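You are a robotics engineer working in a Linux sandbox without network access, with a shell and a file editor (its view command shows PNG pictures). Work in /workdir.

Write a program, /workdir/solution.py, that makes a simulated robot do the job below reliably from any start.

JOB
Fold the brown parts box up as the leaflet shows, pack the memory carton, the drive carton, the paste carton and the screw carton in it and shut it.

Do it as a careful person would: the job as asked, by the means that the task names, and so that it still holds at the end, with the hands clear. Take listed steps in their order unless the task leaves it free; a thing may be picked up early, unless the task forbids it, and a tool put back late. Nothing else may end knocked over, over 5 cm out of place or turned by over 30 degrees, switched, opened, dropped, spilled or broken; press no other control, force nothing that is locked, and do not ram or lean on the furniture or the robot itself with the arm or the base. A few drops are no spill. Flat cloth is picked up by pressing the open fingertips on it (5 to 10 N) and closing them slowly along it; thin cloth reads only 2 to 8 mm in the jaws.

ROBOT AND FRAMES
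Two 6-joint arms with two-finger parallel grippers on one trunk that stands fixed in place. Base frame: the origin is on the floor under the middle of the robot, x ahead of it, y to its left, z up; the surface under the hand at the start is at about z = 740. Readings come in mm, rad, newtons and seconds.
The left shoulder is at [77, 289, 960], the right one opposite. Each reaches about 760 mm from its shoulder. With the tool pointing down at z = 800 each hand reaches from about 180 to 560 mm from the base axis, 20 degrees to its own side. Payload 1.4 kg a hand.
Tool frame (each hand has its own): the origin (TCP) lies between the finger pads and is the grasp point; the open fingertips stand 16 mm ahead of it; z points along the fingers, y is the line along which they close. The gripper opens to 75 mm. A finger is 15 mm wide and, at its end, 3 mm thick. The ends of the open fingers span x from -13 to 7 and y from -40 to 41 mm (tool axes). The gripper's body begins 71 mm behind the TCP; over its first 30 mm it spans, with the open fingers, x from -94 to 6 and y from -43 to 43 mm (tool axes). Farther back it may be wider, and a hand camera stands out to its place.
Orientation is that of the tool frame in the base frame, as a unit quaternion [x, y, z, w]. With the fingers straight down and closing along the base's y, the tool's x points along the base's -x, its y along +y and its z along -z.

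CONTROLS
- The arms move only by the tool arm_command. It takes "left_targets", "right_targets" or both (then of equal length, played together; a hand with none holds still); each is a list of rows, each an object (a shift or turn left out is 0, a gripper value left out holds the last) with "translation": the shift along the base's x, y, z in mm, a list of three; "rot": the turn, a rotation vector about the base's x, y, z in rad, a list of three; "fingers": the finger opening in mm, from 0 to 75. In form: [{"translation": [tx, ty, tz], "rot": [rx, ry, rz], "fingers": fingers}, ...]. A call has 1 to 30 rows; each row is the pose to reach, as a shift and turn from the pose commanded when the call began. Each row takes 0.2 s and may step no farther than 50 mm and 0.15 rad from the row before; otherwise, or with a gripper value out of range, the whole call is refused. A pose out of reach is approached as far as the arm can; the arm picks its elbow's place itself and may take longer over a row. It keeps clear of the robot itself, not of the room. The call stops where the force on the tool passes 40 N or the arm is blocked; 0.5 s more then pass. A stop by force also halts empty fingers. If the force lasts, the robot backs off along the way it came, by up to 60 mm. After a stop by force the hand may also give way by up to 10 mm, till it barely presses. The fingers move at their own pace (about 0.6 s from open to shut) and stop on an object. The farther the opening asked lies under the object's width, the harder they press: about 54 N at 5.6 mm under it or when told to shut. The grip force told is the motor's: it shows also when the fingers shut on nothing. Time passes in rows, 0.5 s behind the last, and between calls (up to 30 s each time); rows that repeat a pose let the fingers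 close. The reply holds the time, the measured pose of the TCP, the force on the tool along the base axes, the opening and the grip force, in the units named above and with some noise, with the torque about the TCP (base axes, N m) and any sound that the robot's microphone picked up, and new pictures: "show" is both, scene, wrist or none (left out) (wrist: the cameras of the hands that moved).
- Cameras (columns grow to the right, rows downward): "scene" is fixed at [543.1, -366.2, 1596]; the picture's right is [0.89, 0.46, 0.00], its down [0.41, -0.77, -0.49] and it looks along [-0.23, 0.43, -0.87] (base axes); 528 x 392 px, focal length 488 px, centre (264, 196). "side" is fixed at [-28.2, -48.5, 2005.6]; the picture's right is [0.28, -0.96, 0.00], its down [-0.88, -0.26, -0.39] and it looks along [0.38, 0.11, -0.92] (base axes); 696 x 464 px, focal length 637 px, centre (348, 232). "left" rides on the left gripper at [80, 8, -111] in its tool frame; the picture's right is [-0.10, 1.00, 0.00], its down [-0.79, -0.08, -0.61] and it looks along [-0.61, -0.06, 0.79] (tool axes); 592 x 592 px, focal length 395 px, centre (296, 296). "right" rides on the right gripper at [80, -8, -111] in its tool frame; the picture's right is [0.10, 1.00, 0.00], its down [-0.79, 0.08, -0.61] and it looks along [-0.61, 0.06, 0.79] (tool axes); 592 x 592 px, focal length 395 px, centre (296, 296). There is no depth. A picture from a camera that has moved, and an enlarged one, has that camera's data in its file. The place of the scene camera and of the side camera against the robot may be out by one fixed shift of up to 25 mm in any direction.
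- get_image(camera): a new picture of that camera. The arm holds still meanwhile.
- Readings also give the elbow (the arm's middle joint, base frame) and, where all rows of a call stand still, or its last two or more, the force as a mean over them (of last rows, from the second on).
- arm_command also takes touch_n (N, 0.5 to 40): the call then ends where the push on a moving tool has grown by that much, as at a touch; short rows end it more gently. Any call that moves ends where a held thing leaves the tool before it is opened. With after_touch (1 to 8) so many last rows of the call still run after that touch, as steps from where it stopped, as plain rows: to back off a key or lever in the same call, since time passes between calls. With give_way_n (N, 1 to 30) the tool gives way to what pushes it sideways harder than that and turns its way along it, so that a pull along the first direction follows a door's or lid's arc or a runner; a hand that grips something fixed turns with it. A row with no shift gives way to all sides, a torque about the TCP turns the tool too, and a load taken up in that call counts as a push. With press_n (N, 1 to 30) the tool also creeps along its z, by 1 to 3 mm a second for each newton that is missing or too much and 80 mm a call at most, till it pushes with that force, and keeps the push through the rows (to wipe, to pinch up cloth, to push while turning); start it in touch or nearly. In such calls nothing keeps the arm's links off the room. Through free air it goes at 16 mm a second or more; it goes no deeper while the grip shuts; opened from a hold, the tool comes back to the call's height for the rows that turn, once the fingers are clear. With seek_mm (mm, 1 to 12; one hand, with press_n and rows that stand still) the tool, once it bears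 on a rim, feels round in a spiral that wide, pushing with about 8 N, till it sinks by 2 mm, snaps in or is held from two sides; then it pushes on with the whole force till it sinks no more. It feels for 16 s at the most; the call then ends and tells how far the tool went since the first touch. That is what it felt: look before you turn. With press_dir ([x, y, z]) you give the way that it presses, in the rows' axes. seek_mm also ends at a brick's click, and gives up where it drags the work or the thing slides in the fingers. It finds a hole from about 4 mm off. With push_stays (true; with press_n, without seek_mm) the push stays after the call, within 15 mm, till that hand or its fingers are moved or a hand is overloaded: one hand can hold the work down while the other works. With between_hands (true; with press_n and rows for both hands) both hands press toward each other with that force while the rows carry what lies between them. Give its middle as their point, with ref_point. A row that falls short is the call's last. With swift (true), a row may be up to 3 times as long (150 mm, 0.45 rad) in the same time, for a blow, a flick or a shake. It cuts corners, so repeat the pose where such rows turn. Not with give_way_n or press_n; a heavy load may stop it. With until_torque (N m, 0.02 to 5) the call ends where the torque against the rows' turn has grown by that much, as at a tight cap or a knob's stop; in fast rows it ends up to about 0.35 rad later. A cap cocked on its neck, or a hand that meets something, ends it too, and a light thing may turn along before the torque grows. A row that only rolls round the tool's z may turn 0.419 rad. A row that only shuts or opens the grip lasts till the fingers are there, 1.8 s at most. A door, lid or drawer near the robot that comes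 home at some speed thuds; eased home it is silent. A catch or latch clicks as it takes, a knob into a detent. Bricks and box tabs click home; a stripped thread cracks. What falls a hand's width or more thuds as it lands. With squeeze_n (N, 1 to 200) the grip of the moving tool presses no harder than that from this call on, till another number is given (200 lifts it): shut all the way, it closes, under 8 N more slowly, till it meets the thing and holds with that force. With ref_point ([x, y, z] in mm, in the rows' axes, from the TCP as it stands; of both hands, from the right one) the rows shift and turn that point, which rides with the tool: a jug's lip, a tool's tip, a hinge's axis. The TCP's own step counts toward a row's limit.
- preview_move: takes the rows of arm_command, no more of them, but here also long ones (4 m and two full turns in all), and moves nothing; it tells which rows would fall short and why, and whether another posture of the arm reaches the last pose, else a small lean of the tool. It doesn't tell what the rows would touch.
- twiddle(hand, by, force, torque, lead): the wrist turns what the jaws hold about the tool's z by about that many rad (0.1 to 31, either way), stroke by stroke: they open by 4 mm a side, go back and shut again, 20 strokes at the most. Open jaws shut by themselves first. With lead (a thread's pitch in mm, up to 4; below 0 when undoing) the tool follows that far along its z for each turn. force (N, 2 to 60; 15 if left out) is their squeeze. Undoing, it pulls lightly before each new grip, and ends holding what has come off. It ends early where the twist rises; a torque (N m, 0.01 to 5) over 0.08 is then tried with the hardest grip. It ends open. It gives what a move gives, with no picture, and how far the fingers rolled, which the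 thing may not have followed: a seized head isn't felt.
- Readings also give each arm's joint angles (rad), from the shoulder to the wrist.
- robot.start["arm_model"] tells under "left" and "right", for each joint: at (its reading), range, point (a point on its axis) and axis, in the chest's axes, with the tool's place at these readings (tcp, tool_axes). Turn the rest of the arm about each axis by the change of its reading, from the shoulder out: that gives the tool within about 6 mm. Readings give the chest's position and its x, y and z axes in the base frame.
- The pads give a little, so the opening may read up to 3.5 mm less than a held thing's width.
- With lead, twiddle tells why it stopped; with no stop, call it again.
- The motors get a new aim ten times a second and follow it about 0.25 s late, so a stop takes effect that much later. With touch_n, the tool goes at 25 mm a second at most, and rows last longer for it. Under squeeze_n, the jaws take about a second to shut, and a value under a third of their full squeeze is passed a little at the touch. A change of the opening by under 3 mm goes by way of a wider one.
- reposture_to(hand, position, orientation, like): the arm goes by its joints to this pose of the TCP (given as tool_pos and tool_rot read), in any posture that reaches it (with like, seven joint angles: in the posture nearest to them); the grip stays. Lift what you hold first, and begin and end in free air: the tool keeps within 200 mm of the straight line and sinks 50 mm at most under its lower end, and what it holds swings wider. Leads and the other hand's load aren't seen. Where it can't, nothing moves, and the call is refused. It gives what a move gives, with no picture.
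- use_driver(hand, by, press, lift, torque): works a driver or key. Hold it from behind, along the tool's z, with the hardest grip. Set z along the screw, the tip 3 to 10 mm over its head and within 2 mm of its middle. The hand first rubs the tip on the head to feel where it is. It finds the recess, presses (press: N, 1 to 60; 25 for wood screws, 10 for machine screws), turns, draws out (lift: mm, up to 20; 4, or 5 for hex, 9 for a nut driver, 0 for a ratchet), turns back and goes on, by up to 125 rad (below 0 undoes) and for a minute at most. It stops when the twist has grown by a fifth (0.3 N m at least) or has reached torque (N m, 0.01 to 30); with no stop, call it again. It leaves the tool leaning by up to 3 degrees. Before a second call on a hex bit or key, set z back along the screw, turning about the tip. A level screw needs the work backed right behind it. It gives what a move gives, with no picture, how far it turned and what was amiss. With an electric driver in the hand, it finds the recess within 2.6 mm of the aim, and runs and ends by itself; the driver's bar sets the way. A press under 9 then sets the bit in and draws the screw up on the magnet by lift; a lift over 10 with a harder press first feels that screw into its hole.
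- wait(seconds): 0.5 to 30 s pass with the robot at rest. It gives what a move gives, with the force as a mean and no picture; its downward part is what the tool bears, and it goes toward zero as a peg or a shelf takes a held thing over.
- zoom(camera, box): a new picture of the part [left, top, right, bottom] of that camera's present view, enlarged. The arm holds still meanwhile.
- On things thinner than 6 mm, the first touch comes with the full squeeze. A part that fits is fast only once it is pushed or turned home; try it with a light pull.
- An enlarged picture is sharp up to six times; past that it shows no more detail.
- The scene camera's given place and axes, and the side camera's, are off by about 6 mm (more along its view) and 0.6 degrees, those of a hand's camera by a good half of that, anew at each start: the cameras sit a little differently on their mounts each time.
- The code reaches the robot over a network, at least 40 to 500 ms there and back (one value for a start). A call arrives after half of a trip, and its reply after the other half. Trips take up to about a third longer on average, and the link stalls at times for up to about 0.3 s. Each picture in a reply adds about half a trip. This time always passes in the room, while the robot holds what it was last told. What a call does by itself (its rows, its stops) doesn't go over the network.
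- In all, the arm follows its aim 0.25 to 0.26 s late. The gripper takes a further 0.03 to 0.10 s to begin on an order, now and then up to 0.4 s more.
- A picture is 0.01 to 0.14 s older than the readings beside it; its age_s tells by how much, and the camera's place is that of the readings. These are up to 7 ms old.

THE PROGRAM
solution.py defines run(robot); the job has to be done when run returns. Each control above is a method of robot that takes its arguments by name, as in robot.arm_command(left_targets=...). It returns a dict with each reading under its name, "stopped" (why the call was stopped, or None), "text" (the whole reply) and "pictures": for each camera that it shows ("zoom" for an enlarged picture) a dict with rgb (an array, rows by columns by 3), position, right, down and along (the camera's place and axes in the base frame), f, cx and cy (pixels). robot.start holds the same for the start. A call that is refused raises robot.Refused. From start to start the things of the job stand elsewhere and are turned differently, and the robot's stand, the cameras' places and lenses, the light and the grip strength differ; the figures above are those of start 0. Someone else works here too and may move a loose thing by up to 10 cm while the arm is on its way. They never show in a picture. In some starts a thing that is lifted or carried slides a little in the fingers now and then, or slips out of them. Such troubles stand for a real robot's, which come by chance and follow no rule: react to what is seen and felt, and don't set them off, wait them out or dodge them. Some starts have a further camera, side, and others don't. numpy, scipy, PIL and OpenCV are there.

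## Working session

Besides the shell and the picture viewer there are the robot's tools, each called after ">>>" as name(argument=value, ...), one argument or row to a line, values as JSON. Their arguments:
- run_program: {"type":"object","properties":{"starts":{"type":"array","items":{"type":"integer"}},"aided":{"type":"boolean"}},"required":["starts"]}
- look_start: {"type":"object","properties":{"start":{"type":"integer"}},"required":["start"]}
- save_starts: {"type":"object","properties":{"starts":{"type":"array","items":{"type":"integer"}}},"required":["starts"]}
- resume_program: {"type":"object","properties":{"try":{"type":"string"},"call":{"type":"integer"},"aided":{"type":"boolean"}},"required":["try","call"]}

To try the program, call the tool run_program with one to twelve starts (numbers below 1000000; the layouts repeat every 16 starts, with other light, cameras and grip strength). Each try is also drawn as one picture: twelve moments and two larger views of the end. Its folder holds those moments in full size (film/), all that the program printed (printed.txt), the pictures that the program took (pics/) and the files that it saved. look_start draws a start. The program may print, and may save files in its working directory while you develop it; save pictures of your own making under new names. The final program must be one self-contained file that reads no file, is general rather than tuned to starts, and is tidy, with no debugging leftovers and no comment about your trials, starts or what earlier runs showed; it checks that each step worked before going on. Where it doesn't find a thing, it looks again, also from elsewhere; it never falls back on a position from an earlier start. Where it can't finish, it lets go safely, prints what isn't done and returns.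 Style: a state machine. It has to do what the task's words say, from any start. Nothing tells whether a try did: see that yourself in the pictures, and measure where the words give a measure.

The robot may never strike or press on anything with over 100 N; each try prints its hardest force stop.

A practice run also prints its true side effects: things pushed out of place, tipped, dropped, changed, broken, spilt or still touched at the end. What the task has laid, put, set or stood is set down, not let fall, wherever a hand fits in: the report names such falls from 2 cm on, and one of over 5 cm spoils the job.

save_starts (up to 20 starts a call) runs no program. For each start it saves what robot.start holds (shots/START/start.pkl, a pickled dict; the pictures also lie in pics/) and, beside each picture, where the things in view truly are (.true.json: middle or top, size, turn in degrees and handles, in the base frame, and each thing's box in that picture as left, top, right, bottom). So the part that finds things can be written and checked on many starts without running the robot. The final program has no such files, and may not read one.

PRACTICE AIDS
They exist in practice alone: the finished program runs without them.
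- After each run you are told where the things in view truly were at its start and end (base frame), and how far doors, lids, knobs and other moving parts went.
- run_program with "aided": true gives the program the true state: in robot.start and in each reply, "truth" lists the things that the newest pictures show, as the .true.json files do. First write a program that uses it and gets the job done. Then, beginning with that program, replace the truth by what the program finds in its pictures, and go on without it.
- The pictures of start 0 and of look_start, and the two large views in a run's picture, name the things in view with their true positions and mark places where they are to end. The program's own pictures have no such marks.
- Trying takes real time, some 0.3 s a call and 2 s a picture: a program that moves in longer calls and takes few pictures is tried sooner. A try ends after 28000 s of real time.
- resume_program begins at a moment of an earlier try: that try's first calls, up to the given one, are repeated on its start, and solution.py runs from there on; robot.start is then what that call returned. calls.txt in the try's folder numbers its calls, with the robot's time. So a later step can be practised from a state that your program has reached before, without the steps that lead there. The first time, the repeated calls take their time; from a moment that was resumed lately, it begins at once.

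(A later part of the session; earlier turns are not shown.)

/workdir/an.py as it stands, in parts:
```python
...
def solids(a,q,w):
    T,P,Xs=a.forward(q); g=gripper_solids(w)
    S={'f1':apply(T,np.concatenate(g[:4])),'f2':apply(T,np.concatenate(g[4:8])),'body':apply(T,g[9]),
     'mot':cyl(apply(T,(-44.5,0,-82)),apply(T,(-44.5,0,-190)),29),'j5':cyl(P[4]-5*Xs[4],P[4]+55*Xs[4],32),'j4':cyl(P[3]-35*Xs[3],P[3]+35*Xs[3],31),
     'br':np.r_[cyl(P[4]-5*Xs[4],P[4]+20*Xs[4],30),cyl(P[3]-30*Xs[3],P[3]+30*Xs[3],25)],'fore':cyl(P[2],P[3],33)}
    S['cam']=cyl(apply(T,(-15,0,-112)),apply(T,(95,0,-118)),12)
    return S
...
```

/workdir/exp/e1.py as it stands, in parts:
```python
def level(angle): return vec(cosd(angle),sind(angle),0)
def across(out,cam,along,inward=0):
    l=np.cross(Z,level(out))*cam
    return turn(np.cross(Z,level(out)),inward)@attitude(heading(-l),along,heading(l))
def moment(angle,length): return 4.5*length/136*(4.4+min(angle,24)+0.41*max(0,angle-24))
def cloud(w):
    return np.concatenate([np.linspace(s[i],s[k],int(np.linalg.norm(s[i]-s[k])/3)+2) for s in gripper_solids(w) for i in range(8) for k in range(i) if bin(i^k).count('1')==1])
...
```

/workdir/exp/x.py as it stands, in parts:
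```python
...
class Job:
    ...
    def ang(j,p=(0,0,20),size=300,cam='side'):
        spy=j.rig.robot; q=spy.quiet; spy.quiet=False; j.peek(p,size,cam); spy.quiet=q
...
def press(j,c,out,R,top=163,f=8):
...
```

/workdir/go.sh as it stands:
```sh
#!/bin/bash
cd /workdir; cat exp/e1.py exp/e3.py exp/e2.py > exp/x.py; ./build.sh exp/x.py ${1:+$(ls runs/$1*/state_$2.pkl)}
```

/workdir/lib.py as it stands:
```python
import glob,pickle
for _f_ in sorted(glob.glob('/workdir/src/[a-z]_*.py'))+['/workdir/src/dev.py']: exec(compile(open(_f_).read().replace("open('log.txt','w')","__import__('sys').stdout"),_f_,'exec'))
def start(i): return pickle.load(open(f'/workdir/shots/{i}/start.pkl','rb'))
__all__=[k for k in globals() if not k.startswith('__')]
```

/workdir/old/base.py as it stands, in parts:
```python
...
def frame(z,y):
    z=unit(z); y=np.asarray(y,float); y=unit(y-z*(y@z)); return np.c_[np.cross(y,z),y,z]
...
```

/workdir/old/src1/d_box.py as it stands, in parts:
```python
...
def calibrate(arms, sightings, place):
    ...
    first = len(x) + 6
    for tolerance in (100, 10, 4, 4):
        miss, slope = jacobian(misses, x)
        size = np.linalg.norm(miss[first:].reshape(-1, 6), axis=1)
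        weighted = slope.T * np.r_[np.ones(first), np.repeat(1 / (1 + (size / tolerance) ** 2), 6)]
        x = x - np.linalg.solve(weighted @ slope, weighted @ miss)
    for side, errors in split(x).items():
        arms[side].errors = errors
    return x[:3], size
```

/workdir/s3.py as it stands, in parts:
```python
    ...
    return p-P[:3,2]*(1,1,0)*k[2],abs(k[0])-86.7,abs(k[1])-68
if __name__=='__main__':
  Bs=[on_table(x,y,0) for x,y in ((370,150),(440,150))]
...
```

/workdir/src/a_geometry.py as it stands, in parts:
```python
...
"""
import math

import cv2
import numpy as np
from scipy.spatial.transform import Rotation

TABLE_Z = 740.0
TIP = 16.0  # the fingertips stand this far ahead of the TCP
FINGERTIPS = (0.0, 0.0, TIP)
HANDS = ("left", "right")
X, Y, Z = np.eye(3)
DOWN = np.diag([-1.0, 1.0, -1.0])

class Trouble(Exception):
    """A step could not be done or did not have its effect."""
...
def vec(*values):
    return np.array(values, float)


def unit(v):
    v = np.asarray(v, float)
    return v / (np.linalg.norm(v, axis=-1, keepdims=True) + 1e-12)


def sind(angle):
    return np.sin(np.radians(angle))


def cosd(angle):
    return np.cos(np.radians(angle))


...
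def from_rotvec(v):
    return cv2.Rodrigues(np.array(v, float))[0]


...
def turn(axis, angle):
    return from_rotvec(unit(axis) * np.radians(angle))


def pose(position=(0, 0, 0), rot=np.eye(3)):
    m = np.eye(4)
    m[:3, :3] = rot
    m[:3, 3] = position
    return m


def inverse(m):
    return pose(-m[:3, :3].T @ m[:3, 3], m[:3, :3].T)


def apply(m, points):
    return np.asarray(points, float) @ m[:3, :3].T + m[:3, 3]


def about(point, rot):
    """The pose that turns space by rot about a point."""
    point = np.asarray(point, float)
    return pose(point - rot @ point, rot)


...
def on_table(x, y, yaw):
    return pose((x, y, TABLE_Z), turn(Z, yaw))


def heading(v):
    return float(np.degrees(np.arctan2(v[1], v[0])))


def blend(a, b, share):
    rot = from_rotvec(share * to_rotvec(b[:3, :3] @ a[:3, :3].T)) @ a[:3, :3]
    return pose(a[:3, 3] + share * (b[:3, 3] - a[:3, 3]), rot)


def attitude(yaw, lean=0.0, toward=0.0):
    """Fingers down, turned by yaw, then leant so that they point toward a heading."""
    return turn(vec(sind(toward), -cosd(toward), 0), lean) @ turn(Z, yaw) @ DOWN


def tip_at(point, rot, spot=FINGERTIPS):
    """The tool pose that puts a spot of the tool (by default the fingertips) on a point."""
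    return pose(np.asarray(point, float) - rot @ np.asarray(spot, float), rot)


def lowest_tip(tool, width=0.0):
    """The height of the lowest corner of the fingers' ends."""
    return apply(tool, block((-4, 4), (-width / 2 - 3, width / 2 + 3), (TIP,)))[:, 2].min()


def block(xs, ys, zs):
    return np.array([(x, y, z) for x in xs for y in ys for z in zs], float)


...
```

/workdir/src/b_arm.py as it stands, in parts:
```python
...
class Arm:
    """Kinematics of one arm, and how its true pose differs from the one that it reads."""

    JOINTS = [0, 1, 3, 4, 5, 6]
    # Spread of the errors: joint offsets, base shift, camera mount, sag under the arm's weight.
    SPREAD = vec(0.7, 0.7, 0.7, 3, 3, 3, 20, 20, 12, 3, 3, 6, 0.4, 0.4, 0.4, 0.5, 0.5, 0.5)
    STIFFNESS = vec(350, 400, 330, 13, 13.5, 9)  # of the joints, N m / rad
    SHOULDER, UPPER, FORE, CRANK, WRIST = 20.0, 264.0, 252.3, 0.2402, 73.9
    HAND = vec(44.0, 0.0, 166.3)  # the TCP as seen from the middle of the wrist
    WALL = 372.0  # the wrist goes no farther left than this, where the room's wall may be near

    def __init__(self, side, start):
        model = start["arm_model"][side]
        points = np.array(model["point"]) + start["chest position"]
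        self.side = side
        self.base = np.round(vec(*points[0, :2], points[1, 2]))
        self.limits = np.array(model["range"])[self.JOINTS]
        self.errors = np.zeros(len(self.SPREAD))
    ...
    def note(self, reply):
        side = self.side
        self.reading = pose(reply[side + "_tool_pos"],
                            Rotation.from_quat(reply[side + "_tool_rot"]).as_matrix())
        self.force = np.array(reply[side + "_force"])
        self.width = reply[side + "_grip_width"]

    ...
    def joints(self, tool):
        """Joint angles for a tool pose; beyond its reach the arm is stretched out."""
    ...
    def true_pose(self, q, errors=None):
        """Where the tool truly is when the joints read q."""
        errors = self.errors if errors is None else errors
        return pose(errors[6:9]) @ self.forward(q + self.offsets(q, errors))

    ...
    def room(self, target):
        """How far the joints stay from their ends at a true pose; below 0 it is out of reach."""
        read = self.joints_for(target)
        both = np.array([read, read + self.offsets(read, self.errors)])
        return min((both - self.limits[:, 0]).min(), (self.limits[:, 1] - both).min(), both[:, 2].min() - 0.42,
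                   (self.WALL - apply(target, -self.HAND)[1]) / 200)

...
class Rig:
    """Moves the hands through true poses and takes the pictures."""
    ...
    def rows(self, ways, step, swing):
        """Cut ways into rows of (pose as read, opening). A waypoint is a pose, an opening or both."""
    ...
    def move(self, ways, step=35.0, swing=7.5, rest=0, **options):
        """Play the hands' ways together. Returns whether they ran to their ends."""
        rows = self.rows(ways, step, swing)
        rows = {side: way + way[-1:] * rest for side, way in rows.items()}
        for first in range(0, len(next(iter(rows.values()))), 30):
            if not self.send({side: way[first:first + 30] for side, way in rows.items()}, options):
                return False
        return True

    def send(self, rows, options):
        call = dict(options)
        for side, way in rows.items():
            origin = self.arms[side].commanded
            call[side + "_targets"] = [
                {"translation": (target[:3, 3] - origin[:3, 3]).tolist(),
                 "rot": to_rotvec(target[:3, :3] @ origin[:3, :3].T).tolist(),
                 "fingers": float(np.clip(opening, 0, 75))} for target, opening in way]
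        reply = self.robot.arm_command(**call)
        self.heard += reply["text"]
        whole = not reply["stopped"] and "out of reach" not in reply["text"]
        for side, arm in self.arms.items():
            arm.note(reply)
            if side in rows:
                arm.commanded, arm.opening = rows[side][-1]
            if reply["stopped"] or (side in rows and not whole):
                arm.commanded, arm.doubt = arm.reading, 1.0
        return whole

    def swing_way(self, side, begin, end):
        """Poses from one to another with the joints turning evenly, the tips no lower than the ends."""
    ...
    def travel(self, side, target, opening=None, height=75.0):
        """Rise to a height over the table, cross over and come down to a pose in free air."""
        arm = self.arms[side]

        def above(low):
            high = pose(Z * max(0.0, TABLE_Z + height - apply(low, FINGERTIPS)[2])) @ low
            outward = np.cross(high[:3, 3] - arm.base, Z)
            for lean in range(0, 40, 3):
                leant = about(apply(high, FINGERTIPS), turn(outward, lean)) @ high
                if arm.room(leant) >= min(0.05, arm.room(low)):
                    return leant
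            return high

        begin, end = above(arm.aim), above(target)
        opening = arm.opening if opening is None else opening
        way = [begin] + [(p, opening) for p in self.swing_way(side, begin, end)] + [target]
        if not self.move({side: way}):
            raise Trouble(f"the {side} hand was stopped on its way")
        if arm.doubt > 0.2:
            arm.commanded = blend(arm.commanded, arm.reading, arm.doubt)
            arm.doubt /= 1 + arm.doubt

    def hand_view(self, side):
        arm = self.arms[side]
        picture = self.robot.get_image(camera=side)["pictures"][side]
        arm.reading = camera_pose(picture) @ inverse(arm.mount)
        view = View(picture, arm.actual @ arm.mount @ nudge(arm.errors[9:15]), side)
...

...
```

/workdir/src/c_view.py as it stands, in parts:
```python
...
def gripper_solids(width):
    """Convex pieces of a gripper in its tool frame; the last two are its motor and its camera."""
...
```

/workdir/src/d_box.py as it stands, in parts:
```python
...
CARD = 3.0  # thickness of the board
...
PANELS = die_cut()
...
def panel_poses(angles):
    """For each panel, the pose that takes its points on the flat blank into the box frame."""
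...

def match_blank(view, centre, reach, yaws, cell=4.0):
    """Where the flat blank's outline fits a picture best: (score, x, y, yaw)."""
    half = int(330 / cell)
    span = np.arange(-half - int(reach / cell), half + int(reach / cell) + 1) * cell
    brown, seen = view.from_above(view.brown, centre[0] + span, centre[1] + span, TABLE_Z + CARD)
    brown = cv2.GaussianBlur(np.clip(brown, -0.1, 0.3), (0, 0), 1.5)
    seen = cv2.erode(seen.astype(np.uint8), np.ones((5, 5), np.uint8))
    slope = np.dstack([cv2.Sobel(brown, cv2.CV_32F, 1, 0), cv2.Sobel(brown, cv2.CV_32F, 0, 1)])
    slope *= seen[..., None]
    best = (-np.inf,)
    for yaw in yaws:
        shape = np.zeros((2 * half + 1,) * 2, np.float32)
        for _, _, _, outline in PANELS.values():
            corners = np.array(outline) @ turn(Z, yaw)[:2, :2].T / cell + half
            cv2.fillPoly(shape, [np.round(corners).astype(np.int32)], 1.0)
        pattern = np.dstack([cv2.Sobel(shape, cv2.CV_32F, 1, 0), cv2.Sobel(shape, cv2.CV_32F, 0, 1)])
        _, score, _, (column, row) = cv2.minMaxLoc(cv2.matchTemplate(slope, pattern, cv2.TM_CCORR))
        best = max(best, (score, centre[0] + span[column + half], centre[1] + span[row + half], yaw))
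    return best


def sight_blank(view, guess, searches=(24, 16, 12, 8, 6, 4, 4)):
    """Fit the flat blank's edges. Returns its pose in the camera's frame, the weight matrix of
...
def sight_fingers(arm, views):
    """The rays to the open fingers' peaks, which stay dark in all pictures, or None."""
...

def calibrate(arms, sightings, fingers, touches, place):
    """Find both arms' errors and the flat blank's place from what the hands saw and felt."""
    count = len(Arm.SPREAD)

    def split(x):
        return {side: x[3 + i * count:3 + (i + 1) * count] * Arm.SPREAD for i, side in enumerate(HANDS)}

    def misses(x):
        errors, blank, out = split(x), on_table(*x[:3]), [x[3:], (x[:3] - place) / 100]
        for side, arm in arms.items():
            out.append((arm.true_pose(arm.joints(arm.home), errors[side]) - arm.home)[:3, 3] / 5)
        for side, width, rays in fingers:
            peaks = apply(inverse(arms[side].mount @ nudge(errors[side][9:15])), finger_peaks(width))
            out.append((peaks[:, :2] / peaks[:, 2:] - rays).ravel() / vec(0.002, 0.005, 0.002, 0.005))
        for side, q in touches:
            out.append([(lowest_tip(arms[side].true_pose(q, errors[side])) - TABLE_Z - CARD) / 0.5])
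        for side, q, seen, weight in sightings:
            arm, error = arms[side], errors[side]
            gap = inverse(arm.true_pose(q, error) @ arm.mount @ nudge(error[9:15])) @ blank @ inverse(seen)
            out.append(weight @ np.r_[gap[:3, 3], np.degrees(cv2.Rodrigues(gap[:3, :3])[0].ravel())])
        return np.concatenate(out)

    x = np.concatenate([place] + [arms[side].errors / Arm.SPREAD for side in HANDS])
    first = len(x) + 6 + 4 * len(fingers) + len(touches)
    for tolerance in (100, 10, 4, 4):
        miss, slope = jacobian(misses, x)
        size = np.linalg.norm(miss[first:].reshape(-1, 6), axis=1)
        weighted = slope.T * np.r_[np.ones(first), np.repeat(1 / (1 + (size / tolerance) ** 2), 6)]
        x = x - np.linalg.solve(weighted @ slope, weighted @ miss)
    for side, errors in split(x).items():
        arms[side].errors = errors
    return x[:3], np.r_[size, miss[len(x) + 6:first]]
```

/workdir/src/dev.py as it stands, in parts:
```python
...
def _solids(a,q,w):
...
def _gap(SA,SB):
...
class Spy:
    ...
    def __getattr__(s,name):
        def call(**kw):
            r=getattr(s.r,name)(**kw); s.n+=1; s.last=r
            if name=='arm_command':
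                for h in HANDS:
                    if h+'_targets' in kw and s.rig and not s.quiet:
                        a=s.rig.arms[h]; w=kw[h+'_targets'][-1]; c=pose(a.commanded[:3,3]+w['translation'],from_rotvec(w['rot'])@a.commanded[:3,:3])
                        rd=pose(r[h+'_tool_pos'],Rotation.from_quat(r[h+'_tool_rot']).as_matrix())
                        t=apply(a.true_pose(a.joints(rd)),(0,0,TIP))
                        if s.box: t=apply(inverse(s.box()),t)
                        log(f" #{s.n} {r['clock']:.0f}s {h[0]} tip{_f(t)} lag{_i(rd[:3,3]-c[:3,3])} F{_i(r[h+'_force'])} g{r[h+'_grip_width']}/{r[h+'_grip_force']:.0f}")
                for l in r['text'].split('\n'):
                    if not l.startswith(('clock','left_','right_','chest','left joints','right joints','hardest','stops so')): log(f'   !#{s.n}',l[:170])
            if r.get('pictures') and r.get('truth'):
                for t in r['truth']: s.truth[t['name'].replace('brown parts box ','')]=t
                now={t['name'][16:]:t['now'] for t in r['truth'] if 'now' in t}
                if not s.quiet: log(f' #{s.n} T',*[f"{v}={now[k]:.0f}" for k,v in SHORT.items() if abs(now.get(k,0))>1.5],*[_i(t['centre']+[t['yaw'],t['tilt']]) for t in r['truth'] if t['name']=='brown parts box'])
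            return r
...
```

```bash
cd /workdir && df -h . | tail -1 && cp -r src old/src065 && python3 - <<'E'
import re
s=open('src/a_geometry.py').read()
s=s.replace("import math\n","import math\nfrom collections import namedtuple\nfrom contextlib import contextmanager\nfrom functools import partial\n")
s=s.replace('HANDS = ("left", "right")\n','HANDS = ("left", "right")\nOTHER = {"left": "right", "right": "left"}\n')
s=s.replace('''def blend(a, b, share):''','''def level(angle):
    """The level unit vector of a heading."""
    return vec(cosd(angle), sind(angle), 0)


def blend(a, b, share):''')
s=s.replace('''def tip_at(point''','''def astride(outward, camera, lean=0.0, inward=0.0):
    """Fingers that close along the heading outward, with the camera to its left (1) or right (-1).

    They point toward the camera's side by lean, and against the heading by inward.
    """
    return turn(level(outward + 90), inward) @ attitude(outward - 90 * camera, lean, outward + 90 * camera)


def tip_at(point''')
a=s.index('def lowest_tip'); b=s.index('def block')
s=s[:a]+s[b:]
open('src/a_geometry.py','w').write(s)

s=open('src/b_arm.py').read()
s=s.replace('WALL = 372.0','WALL = 385.0')
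s=s.replace('''"""Play the hands' ways together. Returns whether they ran to their ends."""''','''"""Play the hands' ways together, and repeat the last row rest times."""''')
s=s.replace('''            if not self.send({side: way[first:first + 30] for side, way in rows.items()}, options):
                return False
        return True
''','''            self.send({side: way[first:first + 30] for side, way in rows.items()}, options)
''')
s=s.replace('''        return whole

''','''        if not whole:
            raise Trouble(f"a move of the {' and '.join(rows)} hand was cut short")

    def wait(self, seconds):
        reply = self.robot.wait(seconds=seconds)
        for arm in self.arms.values():
            arm.note(reply)

    def lift(self, side, height):
        """Ease off and go straight up from where the hand has got to."""
        now = self.arms[side].actual
        self.move({side: [now, self.raised(side, now, height)]}, step=12)

    def raised(self, side, low, height):
        """A pose that much higher, leant outward as far as the arm needs to reach it."""
        arm, high = self.arms[side], pose(height * Z) @ low
        axis = np.cross(high[:3, 3] - arm.base, Z)
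        for lean in range(0, 40, 3):
            leant = about(apply(high, FINGERTIPS), turn(axis, lean)) @ high
            if arm.room(leant) >= min(0.05, arm.room(low)):
                return leant
        return high

''')
a=s.index('        def above(low):'); b=s.index("        opening = arm.opening if opening is None")
s=s[:a].rstrip('\n')+'''
        begin, end = (self.raised(side, low, max(0.0, TABLE_Z + height - apply(low, FINGERTIPS)[2]))
                      for low in (arm.aim, target))
'''+s[b:]
s=s.replace('''        if not self.move({side: way}):
            raise Trouble(f"the {side} hand was stopped on its way")
''','''        self.move({side: way})
''')
open('src/b_arm.py','w').write(s)

s=open('src/d_box.py').read()
s=s.replace("def calibrate(arms, sightings, fingers, touches, place):","def calibrate(arms, sightings, fingers, place):").replace("what the hands saw and felt","what the hands saw")
s=s.replace('''        for side, q in touches:
            out.append([(lowest_tip(arms[side].true_pose(q, errors[side])) - TABLE_Z - CARD) / 0.5])
''','').replace(" + len(touches)","").replace("    return x[:3], np.r_[size, miss[len(x) + 6:first]]","    return x[:3], size")
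s=s.replace('''"""Find both arms' errors and the flat blank's place from what the hands saw."""''','''"""Find both arms' errors from what the hands saw. Returns the flat blank's place, and how
    far each sighting is from agreeing with it."""''')
open('src/d_box.py','w').write(s)
E
cat > src/g_fold.py <<'E'
# ---------------------------------------------------------------- folding

# How a panel is bent on the table: a point on its crease, the heading and distance of its edge,
# the lean of the folding hand, where the other hand holds down, and the angle, force and seconds
# of the last press. Card springs back by about two fifths, so it is bent far past upright.
Crease = namedtuple("Crease", "point outward width lean hold angle force seconds")
CREASES = {
    "left side": Crease((-86.7, 32), 180, 48.8, 30, (30, -50), 148, 19, 7),
    "right side": Crease((86.7, 42), 0, 48.8, -30, (-30, -50), 146, 16, 7),
    "front wall": Crease((0, -71.5), -90, 101.0, -28, (0, 52), 70, 1, 3),
    "inner wall": Crease((0, -130.5), -90, 42.2, *[None] * 5),
    "left lid wing": Crease((-81.5, 210), 180, 41.0, 25, (20, 150), 163, 8, 6),
    "right lid wing": Crease((81.5, 212), 0, 41.0, -28, (-40, 150), 163, 8, 6),
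    "lid flap": Crease((0, 253), 90, 41.0, 0, (0, 160), 100, 5, 2),
}
FROM_FRONT = attitude(20, 45, 90)
FROM_BACK = attitude(-90, 35, -90)
OVER_FRONT_WALL = astride(-90, -1, -28)
FLAT_FROM_FRONT = attitude(20, 55, 90)
FULL_GRIP = 200


def gripper_cloud(width):
    """Points along the edges of a gripper's solids."""
    return np.concatenate([np.linspace(solid[i], solid[k], int(np.linalg.norm(solid[i] - solid[k]) / 3) + 2)
                           for solid in gripper_solids(width)
                           for i in range(8) for k in range(i) if i ^ k in (1, 2, 4)])


SHUT_GRIPPER = gripper_cloud(0)


class Folder:
    """The hand movements that fold and shut the box. Points and forces are in the box frame."""

    def __init__(self, rig, box, eyes):
        self.rig, self.box, self.eyes = rig, box, eyes

    def at(self, point, rot, spot=FINGERTIPS):
        return self.box.pose @ tip_at(point, rot, spot)

    def push(self, side, point, rot, force, spot=FINGERTIPS):
        return self.rig.arms[side].pushing(self.at(point, rot, spot), self.box.pose[:3, :3] @ force, spot)

    def push_face(self, side, name, angles, point, rot, force, gap=0.0):
        """Shut fingers, their tips near a point, push on the outside of a panel that stands upright."""
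        panel = panel_poses(angles)[name]
        cloud = apply(inverse(panel) @ tip_at(point, rot), SHUT_GRIPPER)
        inward = panel[:3, 2] * (1, 1, 0)
        depth = cloud[on_panel(name, cloud), 2].max()
        return self.push(side, point - inward * (depth + gap), rot, inward * force)

    def reached(self, side, spot=FINGERTIPS):
        return apply(inverse(self.box.pose) @ self.rig.arms[side].actual, spot)

    def travel(self, side, target, opening):
        self.rig.travel(side, target, opening, self.box.clearance(side))

    def approach(self, side, target, opening):
        """Travel to a pose, but make sure that the box is still there before coming down."""
        rise = TABLE_Z + self.box.clearance(side) - apply(target, FINGERTIPS)[2]
        self.travel(side, self.rig.raised(side, target, max(rise, 0.0)), opening)
        self.eyes.confirm_box(OTHER[side])
        self.rig.move({side: [target]})

    @contextmanager
    def holding(self, side, point, rot, force):
        """One hand holds the card down while the other works."""
        point = vec(*point, CARD)
        self.approach(side, self.at(point + 6 * Z, rot), 0)
        self.rig.move({side: [self.at(point, rot), self.push(side, point, rot, -3 * Z),
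                              self.push(side, point - Z, rot, -force * Z)]}, step=10)
        yield
        self.eyes.retire(OTHER[side])
        self.rig.move({side: [self.at(point - Z, rot), self.at(point + 15 * Z, rot)]}, step=12)

    def slide(self, goal):
        """Drag the flat blank to a place under the left hand's open fingertips."""
        rig, arm = self.rig, self.rig.arms["left"]
        point, rot = vec(0, 20, CARD), attitude(-15 - self.box.place[2] / 2, 12, -15)
        self.approach("left", self.at(point + 10 * Z, rot), 70)
        rig.move({"left": [self.push("left", point - Z, rot, -8 * Z)]}, step=5)
        end = aim = on_table(*goal) @ inverse(self.box.pose) @ arm.actual
        for _ in range(2):
            rig.move({"left": [arm.pushing(aim, -8 * Z)]}, step=10, swing=3)
            aim = pose((end - arm.actual)[:3, 3] * (1, 1, 0)) @ aim
        self.box.place = vec(*goal)
        rig.lift("left", 15)

    def pry(self, name):
        """Raise a flat panel's edge a little: one finger presses beside its crease while the other
        squeezes its edge, and the hand rolls."""
        rig, arm, crease = self.rig, self.rig.arms["left"], CREASES[name]
        outward, opening = level(crease.outward), crease.width + 8
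        point = vec(*crease.point, 2.5) - 6 * outward

        def stance(camera):
            rot = astride(crease.outward, camera, 0, np.degrees(2.5 / opening))
            return rot, -np.sign(rot[:, 1] @ outward)

        rot, inner = max(map(stance, (-1, 1)), key=lambda s: arm.room(self.at(point + outward * opening / 2, s[0])))
        spot = (0, inner * (opening / 2 + 1.5), TIP)
        self.approach("left", self.at(point + 8 * Z, rot, spot), opening)
        rig.move({"left": [self.push("left", point, rot, -force * Z, spot) for force in (2, 25)]}, step=6)
        rig.move({"left": [crease.width - 8]}, squeeze_n=14)
        if arm.width > crease.width - 3:
            spot, gripping = (0, inner * (arm.width / 2 + 3), TIP), arm.actual
            axis = self.box.pose[:3, :3] @ np.cross(outward, Z)
            rig.move({"left": [arm.pushing(about(apply(gripping, spot), turn(axis, angle)) @ gripping, -25 * Z, spot)
                               for angle in np.linspace(0, 29, 10)[1:]]})
            rig.wait(3)
        rig.move({"left": [opening + 4]}, squeeze_n=FULL_GRIP)
        rig.lift("left", 15)

    def stroke(self, side, name, rot):
        """Bend a panel over with the pad of the outer finger, hold it there and let it back."""
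        rig, crease = self.rig, CREASES[name]
        outward, hinge, opening = level(crease.outward), vec(*crease.point, CARD / 2), 56
        spot = (5 * np.sign(crease.lean), np.sign(rot[:, 1] @ outward) * opening / 2, TIP)
        spot = (5 * np.sign(-rot[2, 0].round(2)), *spot[1:])

        def arc(angle, force=None, beyond=0.0):
            radial = outward * cosd(angle) + Z * sind(angle)
            onward = Z * cosd(angle) - outward * sind(angle)
            radius = crease.width - np.interp(angle, (45, 90), (0, 9)) + beyond
            if force is None:
                load = onward * 120 / crease.width - radial * np.interp(angle, (20, 45, 80), (4.5, 2.5, 0))
            else:
                load = force * (onward + radial * np.interp(angle, (110, 140), (0, 0.2)))
            return self.push(side, hinge + radius * radial - onward * CARD / 2, rot, load, spot)

        begin = self.box.angles[name]
        if begin < 40:
            edge = hinge * (1, 1, 0) + outward * crease.width * cosd(begin)
            self.travel(side, self.at(edge + 7 * outward + 8 * Z, rot, spot), opening)
            rig.move({side: [self.at(edge + 7 * outward, rot, spot),
                             self.push(side, edge + 7 * outward - 4 * Z, rot, -4 * Z, spot)]}, step=6)
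            edge[2] = np.clip(self.reached(side, spot)[2], -6, 4)
            rig.move({side: [self.push(side, edge, rot, -5 * Z - 4.5 * outward, spot)]}, step=8)
            rig.move({side: [self.push(side, edge + 5 * Z, rot, -4.5 * outward, spot)]}, step=2.5)
            begin = 10
        else:
            self.travel(side, arc(begin - 25, 0, 8), opening)
        way = [arc(angle) for angle in np.arange(begin, crease.angle - 8, 10)]
        rig.move({side: way + [arc(crease.angle, crease.force)]}, step=12)
        rig.wait(crease.seconds)
        free = max(0.55 * crease.angle - 15, 15)
        rig.move({side: [arc(crease.angle - 10, 0.3 * crease.force)]
                  + [arc(angle, 0) for angle in np.linspace(crease.angle - 22, free + 5, 4)] + [arc(free, 0, 10)]},
                 step=16)

    def raise_panel(self, name):
        if self.box.angles[name] < 4:
            self.pry(name)
        else:
            with self.holding("right", CREASES[name].hold, FROM_FRONT, 25):
                self.stroke("left", name, astride(CREASES[name].outward, 1, CREASES[name].lean, 6))

    def fold_ear(self, name):
        """Push an ear round, low down, until it nearly meets its side wall."""
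        side, rot, distance = {"left back ear": ("left", attitude(60, 25, -75), 42),
                               "right back ear": ("left", attitude(75, 30, -85), 48),
                               "left front ear": ("right", attitude(-40, 32, 90), 42),
                               "right front ear": ("right", attitude(-60, 25, 60), 48)}[name]
        wall = PANELS[name][0]
        corner = np.sign(PANELS[name][3][0]) * (97.7, 68 + distance)

        def pushing(angle, force=0.0, gap=0.0):
            angles = {wall: 86, name: angle}
            point = apply(panel_poses(angles)[name], (*corner, 0))
            point[2] = np.interp(angle, (40, 90), (11, 21))
            return self.push_face(side, name, angles, point, rot, force, gap)

        hold = ("right", (-30, -50), FROM_FRONT, 22) if side == "left" else ("left", (0, 52), FROM_BACK, 22)
        begin = self.box.angles[name]
        with self.holding(*hold):
            self.travel(side, pushing(max(begin, -20) - 5, 0, 10), 0)
            if begin < 20:
                self.rig.move({side: [pushing(angle, 1) for angle in (0, 15, 35)]}, step=8, rest=8)
                begin = 20
            self.rig.move({side: [pushing(begin)] + [pushing(angle, 0.8) for angle in np.linspace(begin + 15, 160, 9)]},
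                          step=14)
            self.rig.wait(4)
            self.rig.move({side: [pushing(angle) for angle in (135, 110, 85, 60)]}, step=20)

    def raise_front_wall(self):
        """Set the side walls upright, so that the front wall passes their ears, and crease it."""
        with self.holding("left", CREASES["front wall"].hold, FROM_BACK, 22):
            for name, spot, rot in (("right side", (124.7, -60, 0), attitude(-70, 32, 68)),
                                    ("left side", (-124.7, -50, 0), attitude(-40, 32, 90))):
                clear, upright = (self.push_face("right", name, {name: angle}, apply(panel_poses({name: angle})[name], spot),
                                                 rot, force, gap) for angle, force, gap in ((78, 0, 8), (93, 1.5, 0)))
                self.travel("right", clear, 0)
                self.rig.move({"right": [upright, upright, upright, clear]}, step=5)
            if self.box.angles["front wall"] < 20:
                self.stroke("right", "front wall", astride(-90, -1, CREASES["front wall"].lean, 6))

    def roll_front_wall(self):
        """Roll the front wall over the ears and pinch it flat, then drive its tabs into the slots."""
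        rig, rot, opening = self.rig, OVER_FRONT_WALL, 50
        spot = (3, np.sign(rot[1, 1]) * (opening / 2 + 1.5), TIP)
        push = partial(self.push, "right")

        def rolling(wall, curl, gap=0.0):
            panel = panel_poses({"front wall": wall, "wall top": curl / 2, "inner wall": curl / 2})["inner wall"]
            edge, face, top = apply(panel, ((0, -172.7, 0), (0, -161.5, 0), (0, -124, CARD / 2)))
            share = np.interp(wall + curl, (70, 110), (0, 1))
            point = (1 - share) * (edge - (0, 4 + gap, 12)) + share * face
            ahead = 0 if gap else np.interp(curl, (0, 50, 90, 140), (1.5, 2, 1, -1))
            moment = np.interp(curl, (0, 48, 180), (24, 155, 303))
            lever = point - top
            down = 0 if curl < 45 else np.clip((moment - ahead * lever[2]) / max(lever[1], 20), 0, 14)
            return push(point, rot, vec(0, ahead, -down), spot)

        stages = ((30, 8), (45, 15), (60, 22), (75, 32), (84, 45), (86, 55), (87, 70), (87, 85), (88, 100),
                  (88, 115), (89, 135))
        with self.holding("left", CREASES["front wall"].hold, FROM_BACK, 22):
            if self.box.angles["front wall"] < 80:
                self.travel("right", rolling(20, 0, 8), opening)
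                rig.move({"right": [rolling(*stage) for stage in stages[:6]]}, step=14)
                rig.move({"right": [rolling(*stage) for stage in stages[6:]]}, step=8)
                rig.move({"right": [(push((0, -57, 22), rot, vec(0, 1, -5)), 36),
                                    (push((0, -62, 12), rot, vec(0, 1, -2)), 24)]}, step=4)
                for width in (19, 16, 13, 10, 7, 0):
                    rig.move({"right": [(push((0, max(width, 10) / 2 - 73, 12), rot, Y), width)]}, step=4, rest=2)
                rig.move({"right": [26, 26, self.at((0, -68, 24), rot)]}, step=10)
            else:
                self.travel("right", self.at((0, -68, 24), rot), 26)
            rig.move({"right": [0]}, squeeze_n=12)
            rig.move({"right": [push((0, -68, 14), rot, -22 * Z)]}, step=3, rest=2)
            rig.move({"right": [self.at((0, -68, 16), rot), 26, 26]}, squeeze_n=FULL_GRIP)

    def carry(self, goal):
        """Slide the box to a place by its locked front wall."""
        grip = tip_at((0, -68, 24), astride(-90, -1, -22))
        self.approach("right", self.box.pose @ grip, 30)
        self.rig.move({"right": [0]}, squeeze_n=30)
        places = np.linspace(self.box.place, goal, 8)[1:]
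        self.box.place = vec(*goal)
        self.rig.move({"right": [on_table(*place) @ grip for place in places]}, step=15, swing=5)
        self.rig.move({"right": [30, 30]}, squeeze_n=FULL_GRIP)
        self.rig.lift("right", 45)

    def lift_by_wing(self):
        """Pinch the lid's left wing and pull lid and back wall up by it."""
        rig = self.rig

        def pulling(angle, lean, force, tension):
            wing = panel_poses({"back wall": angle, "left lid wing": 97})["left lid wing"]
            point = apply(wing, (-101.5, 208, CARD / 2))
            radial = unit((point - (0, 71.5, 0)) * (0, 1, 1))
            return self.push("left", point, turn(wing[:3, 1], 7) @ attitude(-90, lean, 90),
                             force * np.cross(X, radial) + tension * radial, (0, 0, 10))

        self.travel("left", pulling(self.box.angles["back wall"], -15, 0, 0), 28)
        rig.move({"left": [0]}, squeeze_n=12)
        rig.move({"left": [pulling(12 + 14 * k, 4 * k - 12, 1 + k / 4, 2) for k in range(5)]}, step=14)
        rig.wait(3)
        rig.move({"left": [pulling(52, 0, 1, 0), pulling(35, -5, 0, 0)]}, step=14)
        rig.move({"left": [28, 28, rig.arms["left"].aim @ pose(-45 * Z)]}, squeeze_n=FULL_GRIP)

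    def raise_back_wall(self):
        """Bring the back wall upright and hold it there, pushing on the lid from behind."""
        def pushing(wall, lid, distance, lean, force):
            panel = panel_poses({"back wall": wall, "lid": lid})["lid"]
            return self.push("left", apply(panel, (0, 121 + distance, -2)), attitude(-10, lean, -85),
                             panel[:3, 2] * force)

        with self.holding("right", (-22, -12), attitude(0, 29, 100), 20):
            if self.box.angles["back wall"] < 18:
                self.lift_by_wing()
                return
            self.travel("left", self.at((0, 256, 62), attitude(-10, 22, -85)), 0)
            self.rig.move({"left": [pushing(*stage) for stage in (
                (19, 0, 112, 33, 0), (30, 3, 113, 40, 0.5), (42, 14, 114, 45, 1), (56, 25, 116, 45, 1.5),
                (70, 31, 118, 45, 1.5), (82, 36, 119, 45, 1.8), (92, 40, 120, 45, 2))]}, step=15)
            self.rig.wait(5)
            self.box.angles.update({"back wall": 48, "lid": 20})
            self.rig.move({"left": [pushing(75, 32, 118, 45, 0), pushing(55, 22, 116, 45, 0), pushing(40, 14, 116, 40, 0),
                                    self.at((0, 225, 120), attitude(-10, 20, -85))]}, step=15)

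    def straddling(self, wall, lid, lean, force, backing=0.0, distance=68):
        """The open left hand: one fingertip presses on the lid, the other backs the back wall."""
        panel = panel_poses({"back wall": wall, "lid": lid})["lid"]
        target = self.push("left", apply(panel, (0, 121 + distance, 0)), attitude(0, lean, -90),
                           panel[:3, 2] * force, (0, -38.5, TIP))
        return self.rig.arms["left"].pushing(target, -backing * self.box.pose[:3, 1], (0, 37.5, 8))

    def lower_lid(self):
        """Swing the lid over till its wings are in, with the right hand as a stop for the box."""
        def stop(force, gap=0.0):
            return self.push("right", (0, -75 - gap, 42), FLAT_FROM_FRONT, force * Y)

        self.approach("right", stop(0, 8), 0)
        self.travel("left", self.at((0, 225, 120), attitude(0, 20, -90)), 0)
        stages = ((30, 14, 50, 0, 0, 62), (48, 20, 52, 0.5, 0, 63), (66, 30, 52, 1.3, 0, 66), (80, 38, 50, 2),
                  (90, 44, 48, 2.5), (90, 54, 43, 2.7), (90, 65, 31, 3))
        self.rig.move({"left": [(self.straddling(*stage), 75) for stage in stages],
                       "right": [stop(force) for force in (0, 0.8, 1.3, 1.7, 1.8, 1.2, 0.3)] + [stop(0, 30)]}, step=12)

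    def tuck_flap(self):
        """Bend the flap in with the right hand while both hands bring the lid down."""
        def bending(lid, flap, force, gap=0.0):
            panel = panel_poses({"back wall": 90, "lid": lid, "lid flap": flap})["lid flap"]
            load = panel[:3, 2] * force
            return (self.straddling(90, lid, 96 - lid, 2, load[1] - 0.7),
                    self.push("right", apply(panel, (0, 280, -2 - gap)), FLAT_FROM_FRONT, load))

        self.rig.move({"right": [self.at((0, -105, 100), FLAT_FROM_FRONT), bending(65, 55, 0, 6)[1]]})
        for stages in (((65, 60, 1), (66, 80, 4), (67, 106, 7)), ((72, 105, 6.5), (77, 103, 5.5), (80, 98, 3), (81, 95, 0))):
            self.rig.move(dict(zip(HANDS, zip(*(bending(*stage) for stage in stages)))), step=8)
        self.rig.move({"right": [self.at((0, -85, 80), FLAT_FROM_FRONT)]})

    def press_lid(self):
        rot = attitude(20, 35, 90)
        self.rig.move({"right": [self.at((0, -85, 100), rot), self.at((0, -45, 95), rot)]})
        self.rig.move({"right": [self.push("right", (0, -45, 53), rot, -4 * Z)]}, step=6)
        self.rig.lift("left", 40)
        self.rig.wait(10)
        self.rig.lift("right", 40)

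    def shut(self):
        self.lower_lid()
        self.tuck_flap()
        self.press_lid()


E
python3 - <<'E'
s=open('/workdir/src/g_fold.py').read()
s=s.replace('''        spot = (5 * np.sign(crease.lean), np.sign(rot[:, 1] @ outward) * opening / 2, TIP)
        spot = (5 * np.sign(-rot[2, 0].round(2)), *spot[1:])
''','''        spot = (-5 * np.sign(crease.lean), np.sign(rot[:, 1] @ outward) * opening / 2, TIP)
''')
open('/workdir/src/g_fold.py','w').write(s)
E
cd /workdir; python3 - <<'E'
from lib import *
exec(open('exp/e1.py').read().split('def moment')[0].replace('def level','def level2'))
for a in ((180,1,30,6),(-90,-1,-28,6),(0,1,-30,6)): print(np.abs(across(*a)-astride(*a)).max().round(5), np.sign(-(across(*a)@X)[2]), -np.sign(a[2]))
E
```

```text
/dev/vda        252G  2.5G   79G   4% /
0.0 -1.0 -1
0.0 1.0 1
0.0 1.0 1
```

```bash
cd /workdir && python3 - <<'E'
s=open('src/d_box.py').read()
s=s.replace('''def match_blank(''','''def panel_map():
    """A picture of the flat blank, at two cells to the mm, that holds each panel's number."""
    picture = np.full((1024, 600), -1, np.int8)
    for number, (_, _, _, outline) in enumerate(PANELS.values()):
        cv2.fillPoly(picture, [np.round(2 * np.array(outline) + (300, 400)).astype(np.int32)], number)
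    return picture


PANEL_MAP = panel_map()


def panel_at(points):
    """The numbers of the panels under points of the flat blank, or -1."""
    return PANEL_MAP[np.clip(2 * points[..., 1] + 400.5, 0, 1023).astype(int),
                     np.clip(2 * points[..., 0] + 300.5, 0, 599).astype(int)]


def on_panel(name, points):
    return panel_at(points) == list(PANELS).index(name)


class Box:
    """Where the box is (x, y, yaw), and how far each of its creases is bent."""

    def __init__(self):
        self.place = None
        self.angles = {name: 0.0 for name in PANELS if name != "floor"}

    @property
    def pose(self):
        return on_table(*self.place)

    def corners(self):
        """For each panel, the corners of its outline in the box frame."""
        return {name: apply(panel, [(u, v, CARD / 2) for u, v in PANELS[name][3]])
                for name, panel in panel_poses(self.angles).items()}

    def clearance(self, side):
        """The height at which a hand passes over the box. The right one stays in front of the lid."""
        return max(75.0, *(corners[:, 2].max() + 24 for name, corners in self.corners().items()
                           if side == "left" or "lid" not in name))


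def match_blank(''')
open('src/d_box.py','w').write(s)
E
cat > src/f_eyes.py <<'E'
# ---------------------------------------------------------------- looking

def view_pose(target, toward, tilt, distance):
    """A tool pose whose camera sees a point, clear of the fingers, along a heading and tilt."""
    sight = level(toward) * sind(tilt) - Z * cosd(tilt)
    return tip_at(target - distance * sight, attitude(toward, tilt - 20, toward), (80, 0, -111))


class Eyes:
    """Finds the arms' errors, and keeps track of the box."""

    # Places over the flat blank, and attitudes, from which each hand looks at it.
    STATIONS = {
        "left": (((-90, 20, 200), (0, 0, 0)), ((-20, 30, 150), (-70, 0, 0)), ((0, -50, 110), (-20, 25, -60)),
                 ((-40, 60, 150), (50, 0, 0)), ((10, 90, 110), (10, 25, 20)), ((0, -40, 70), (-60, 10, 180)),
                 ((-70, -40, 70), (-80, 15, -90))),
        "right": (((-70, -100, 150), (30, 15, 60)), ((0, -130, 110), (90, 15, 90)), ((-30, -60, 110), (0, 30, 70)),
                  ((20, -60, 120), (60, 35, 50)), ((-70, -100, 80), (70, 15, 0)), ((30, -110, 80), (140, 25, 70))),
    }
    LOOKOUTS = {"left": view_pose(vec(415, 160, TABLE_Z), -42, 37, 420),
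                "right": view_pose(vec(415, 130, TABLE_Z), 68, 52, 500)}

    def __init__(self, rig, box):
        self.rig, self.box = rig, box

    def retire(self, side):
        """Bring a hand to its lookout, which is out of the other hand's way."""
        if np.abs(self.rig.arms[side].aim - self.LOOKOUTS[side]).max() > 3:
            self.rig.travel(side, self.LOOKOUTS[side], 0, self.box.clearance(side))

    def calibrate(self, count):
        """Look at the flat blank from that many stations a hand, and from the lookouts."""
        rig, box = self.rig, self.box
        sightings, fingers = [], []

        def sight(side, search):
            view, arm = rig.hand_view(side), rig.arms[side]
            guess = match_blank(view, box.place, 70, box.place[2] + np.arange(-10, 11, 2))[1:] if search else box.place
            seen, weight, agreeing = sight_blank(view, on_table(*guess))
            if agreeing > 80:
                sightings.append((side, arm.joints(arm.reading), seen, weight))
            box.place, self.misfits = calibrate(rig.arms, sightings, fingers, box.place)
            return view

        for side, arm in rig.arms.items():
            views = []
            for point, angles in self.STATIONS[side][:count]:
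                station = box.pose @ tip_at(point, attitude(*angles))
                for share in np.arange(0, 0.7, 0.1):
                    nearer = blend(station, self.LOOKOUTS[side], share)
                    if arm.room(nearer) > 0.03:
                        rig.travel(side, nearer, 75)
                        views.append(sight(side, len(views) < 2))
                        break
            rays = sight_fingers(arm, views)
            if rays is not None:
                fingers.append((side, arm.width, rays))
            self.retire(side)
            sight(side, False)
        return len(fingers) == 2 and (self.misfits < 6).sum() > 1.6 * count

    def find_blank(self):
        for side in HANDS[::-1]:
            self.retire(side)
        self.box.place = vec(*match_blank(self.rig.hand_view("left"), (430, 200), 200, range(-45, 46, 3))[1:])

    def confirm_box(self, side):
        pass


E
cat > dry.py <<'E'
"""dry run of the folding moves on a kinematic mock: reach errors and small arm gaps"""
from lib import *
import sys,traceback
class Mock:
    Refused=Exception; rig=None; n=0; tag=''; worst={}
    def reply(s,**kw):
        r={'clock':0,'stopped':None,'text':'clock'}; s.n+=1
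        P={h:[(pose(a.commanded[:3,3]+t['translation'],from_rotvec(t['rot'])@a.commanded[:3,:3]),t['fingers']) for t in kw.get(h+'_targets',[])] or [(a.commanded,a.opening)] for h,a in s.rig.arms.items()}
        n=max(map(len,P.values())); W=s.worst.setdefault(s.tag,[(999,),9,999,0])
        for k in list(range(0,n,2))+[n-1]:
            S=[]
            for h,a in s.rig.arms.items():
                p,w=P[h][min(k,len(P[h])-1)]; S.append(_solids(a,a.joints(p),w)); W[1]=min(W[1],round(a.room(p),3)); W[2]=min(W[2],round(min(v[:,2].min() for q,v in S[-1].items() if q[0]!='f')-740))
            W[0]=min(W[0],_gap(*S))
        W[3]+=n
        for h in HANDS:
            c,w=P[h][-1]; r.update({h+'_tool_pos':c[:3,3],h+'_tool_rot':Rotation.from_matrix(c[:3,:3]).as_quat(),h+'_force':[0,0,0],h+'_grip_width':w+(10 if kw.get('squeeze_n')==14 else 0),h+'_grip_force':0})
        return r
    arm_command=zoom=wait=get_image=reply
def go(place,seed):
    m=Mock(); m.worst={}; m.start=start(4); rig=m.rig=Rig(m); box=Box(); eyes=Eyes(rig,box); eyes.confirm_box=lambda s:0; f=Folder(rig,box,eyes); box.place=vec(*place)
    if seed:
        for a in rig.arms.values(): a.errors=np.random.default_rng(seed).normal(size=18).clip(-2,2)*Arm.SPREAD; a.errors[6:9]=0; a.errors[6:9]=(a.home-a.true_pose(a.joints(a.home)))[:3,3]
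    def do(tag,act,**ang):
        m.tag=tag
        try: act(); eyes.retire('right'); eyes.retire('left')
        except Trouble as e: print('   !!',tag,e,[x.lineno for x in traceback.extract_tb(e.__traceback__) if 'fold' in x.filename]); eyes.retire('right'); eyes.retire('left')
        box.angles.update({k.replace('_',' '):v for k,v in ang.items()})
    do('start',lambda:0); do('slide',lambda:f.slide(place))
    for n in ('inner wall','left side','right side'): do('pry '+n,lambda:f.pry(n),**{n:10})
    for n in ('left side','right side'): do(n,lambda:f.raise_panel(n),**{n:88})
    for n in ('left back ear','right back ear','left front ear','right front ear'): do(n,lambda:f.fold_ear(n),**{n:90})
    do('FW',f.raise_front_wall,front_wall=27); do('roll',f.roll_front_wall,front_wall=90,wall_top=81,inner_wall=98)
    do('carry',lambda:f.carry((place[0],50,0)))
    for n in ('left lid wing','right lid wing','lid flap'): do('pry '+n,lambda:f.pry(n),**{n:10})
    for n in ('left lid wing','right lid wing','lid flap'): do(n,lambda:f.raise_panel(n),**{n:58 if 'flap' in n else 96})
    do('lift',f.raise_back_wall,back_wall=28); do('BW',f.raise_back_wall); do('shut',f.shut)
    print(place,seed,'calls',m.n,'rows',sum(w[3] for w in m.worst.values()))
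    for t,w in m.worst.items():
        if w[0][0]<42 or w[1]<0.03 or w[2]<25: print('   ',t,w[0],'room',w[1],'low',w[2])
if __name__=='__main__':
    for p,s in eval(sys.argv[1]) if len(sys.argv)>1 else (((395,160,0),0),((435,160,0),0)): go(p,s)
E
python3 dry.py
```

```text
   !! right back ear the left hand can't reach [501. 274. 845.] [176, 57]
(395, 160, 0) 0 calls 246 rows 1925
    left side (121, 'f1', 'body') room 0.328 low -2
    right side (85, 'f1', 'body') room 0.383 low 0
    left back ear (127, 'f1', 'body') room 0.022 low 3
    right back ear (154, 'f1', 'body') room 0.394 low 3
    roll (34, 'f1', 'body') room 0.394 low 47
    left lid wing (100, 'f1', 'body') room 0.049 low -9
    right lid wing (50, 'f1', 'j5') room 0.355 low -7
    lid flap (55, 'f1', 'body') room 0.217 low -9
    shut (35, 'f1', 'body') room 0.068 low 52
   !! right back ear the left hand can't reach [540. 274. 847.] [176, 57]
   !! left lid wing the right hand can't reach [456. 172. 850.] [155, 70, 62, 57]
(435, 160, 0) 0 calls 233 rows 1837
    pry inner wall (99, 'fore', 'f1') room 0.12 low 23
    pry right side (217, 'cam', 'f2') room 0.247 low 20
    left side (120, 'f1', 'body') room 0.328 low -4
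    right side (83, 'f1', 'body') room 0.173 low -1
    left back ear (125, 'f1', 'body') room 0.022 low 2
    right back ear (163, 'f1', 'body') room 0.394 low 2
    roll (34, 'f1', 'body') room 0.394 low 47
    pry right lid wing (233, 'f1', 'f2') room 0.258 low 22
    right lid wing (50, 'f1', 'j5') room 0.163 low -8
    lid flap (53, 'f1', 'body') room 0.128 low -11
    shut (35, 'f1', 'body') room 0.068 low 52
```

```bash
cd /workdir && sed -i 's/WALL = 385.0/WALL = 412.0/' src/b_arm.py && python3 - <<'E'
from lib import *
a=Arm('right',start(4))
for u,v in ((20,150),(10,145),(0,160)):
  for z in (3,77):
    for R in ((20,45,90),(20,45,75),(35,45,80)):
      T=on_table(435,50,0)@tip_at((u,v,z),attitude(*R)); print(u,v,z,R,np.degrees(a.joints(T)),round(a.room(T),2))
E
```

```text
20 150 3 (20, 45, 90) [-41.2  91.7  13.8  41.1 122.2 -31.1] -0.18
20 150 3 (20, 45, 75) [-43.7  72.7  52.5  14.2 111.5 -31.7] 0.5
20 150 3 (35, 45, 80) [-43.7  75.6  45.2  20.3 114.7 -17.6] 0.37
20 150 77 (20, 45, 90) [-41.2  83.6  13.8  49.3 122.2 -31.1] -0.18
20 150 77 (20, 45, 75) [-43.7  65.2  50.1  24.1 111.5 -31.7] 0.46
20 150 77 (35, 45, 80) [-43.7  68.9  41.6  30.6 114.7 -17.6] 0.31
10 145 3 (20, 45, 90) [-41.5  82.   33.8  30.7 122.  -31.3] 0.17
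10 145 3 (20, 45, 75) [-44.1  69.5  59.2  10.7 111.3 -32. ] 0.61
10 145 3 (35, 45, 80) [-44.1  71.8  53.1  16.1 114.5 -17.9] 0.51
10 145 77 (20, 45, 90) [-41.5  75.8  29.5  41.2 122.  -31.3] 0.09
10 145 77 (20, 45, 75) [-44.1  61.7  57.1  20.6 111.3 -32. ] 0.58
10 145 77 (35, 45, 80) [-44.1  64.6  50.2  26.3 114.5 -17.9] 0.46
0 160 3 (20, 45, 90) [-43.3  83.2  31.5  30.9 121.  -33.1] 0.13
0 160 3 (20, 45, 75) [-45.9  70.4  57.4  11.  110.1 -33.5] 0.58
0 160 3 (35, 45, 80) [-45.9  72.8  51.1  16.4 113.4 -19.4] 0.47
0 160 77 (20, 45, 90) [-43.3  77.4  26.5  41.7 121.  -33.1] 0.04
0 160 77 (20, 45, 75) [-45.9  62.6  55.3  20.9 110.1 -33.5] 0.55
0 160 77 (35, 45, 80) [-45.9  65.7  48.1  26.6 113.4 -19.4] 0.42
```

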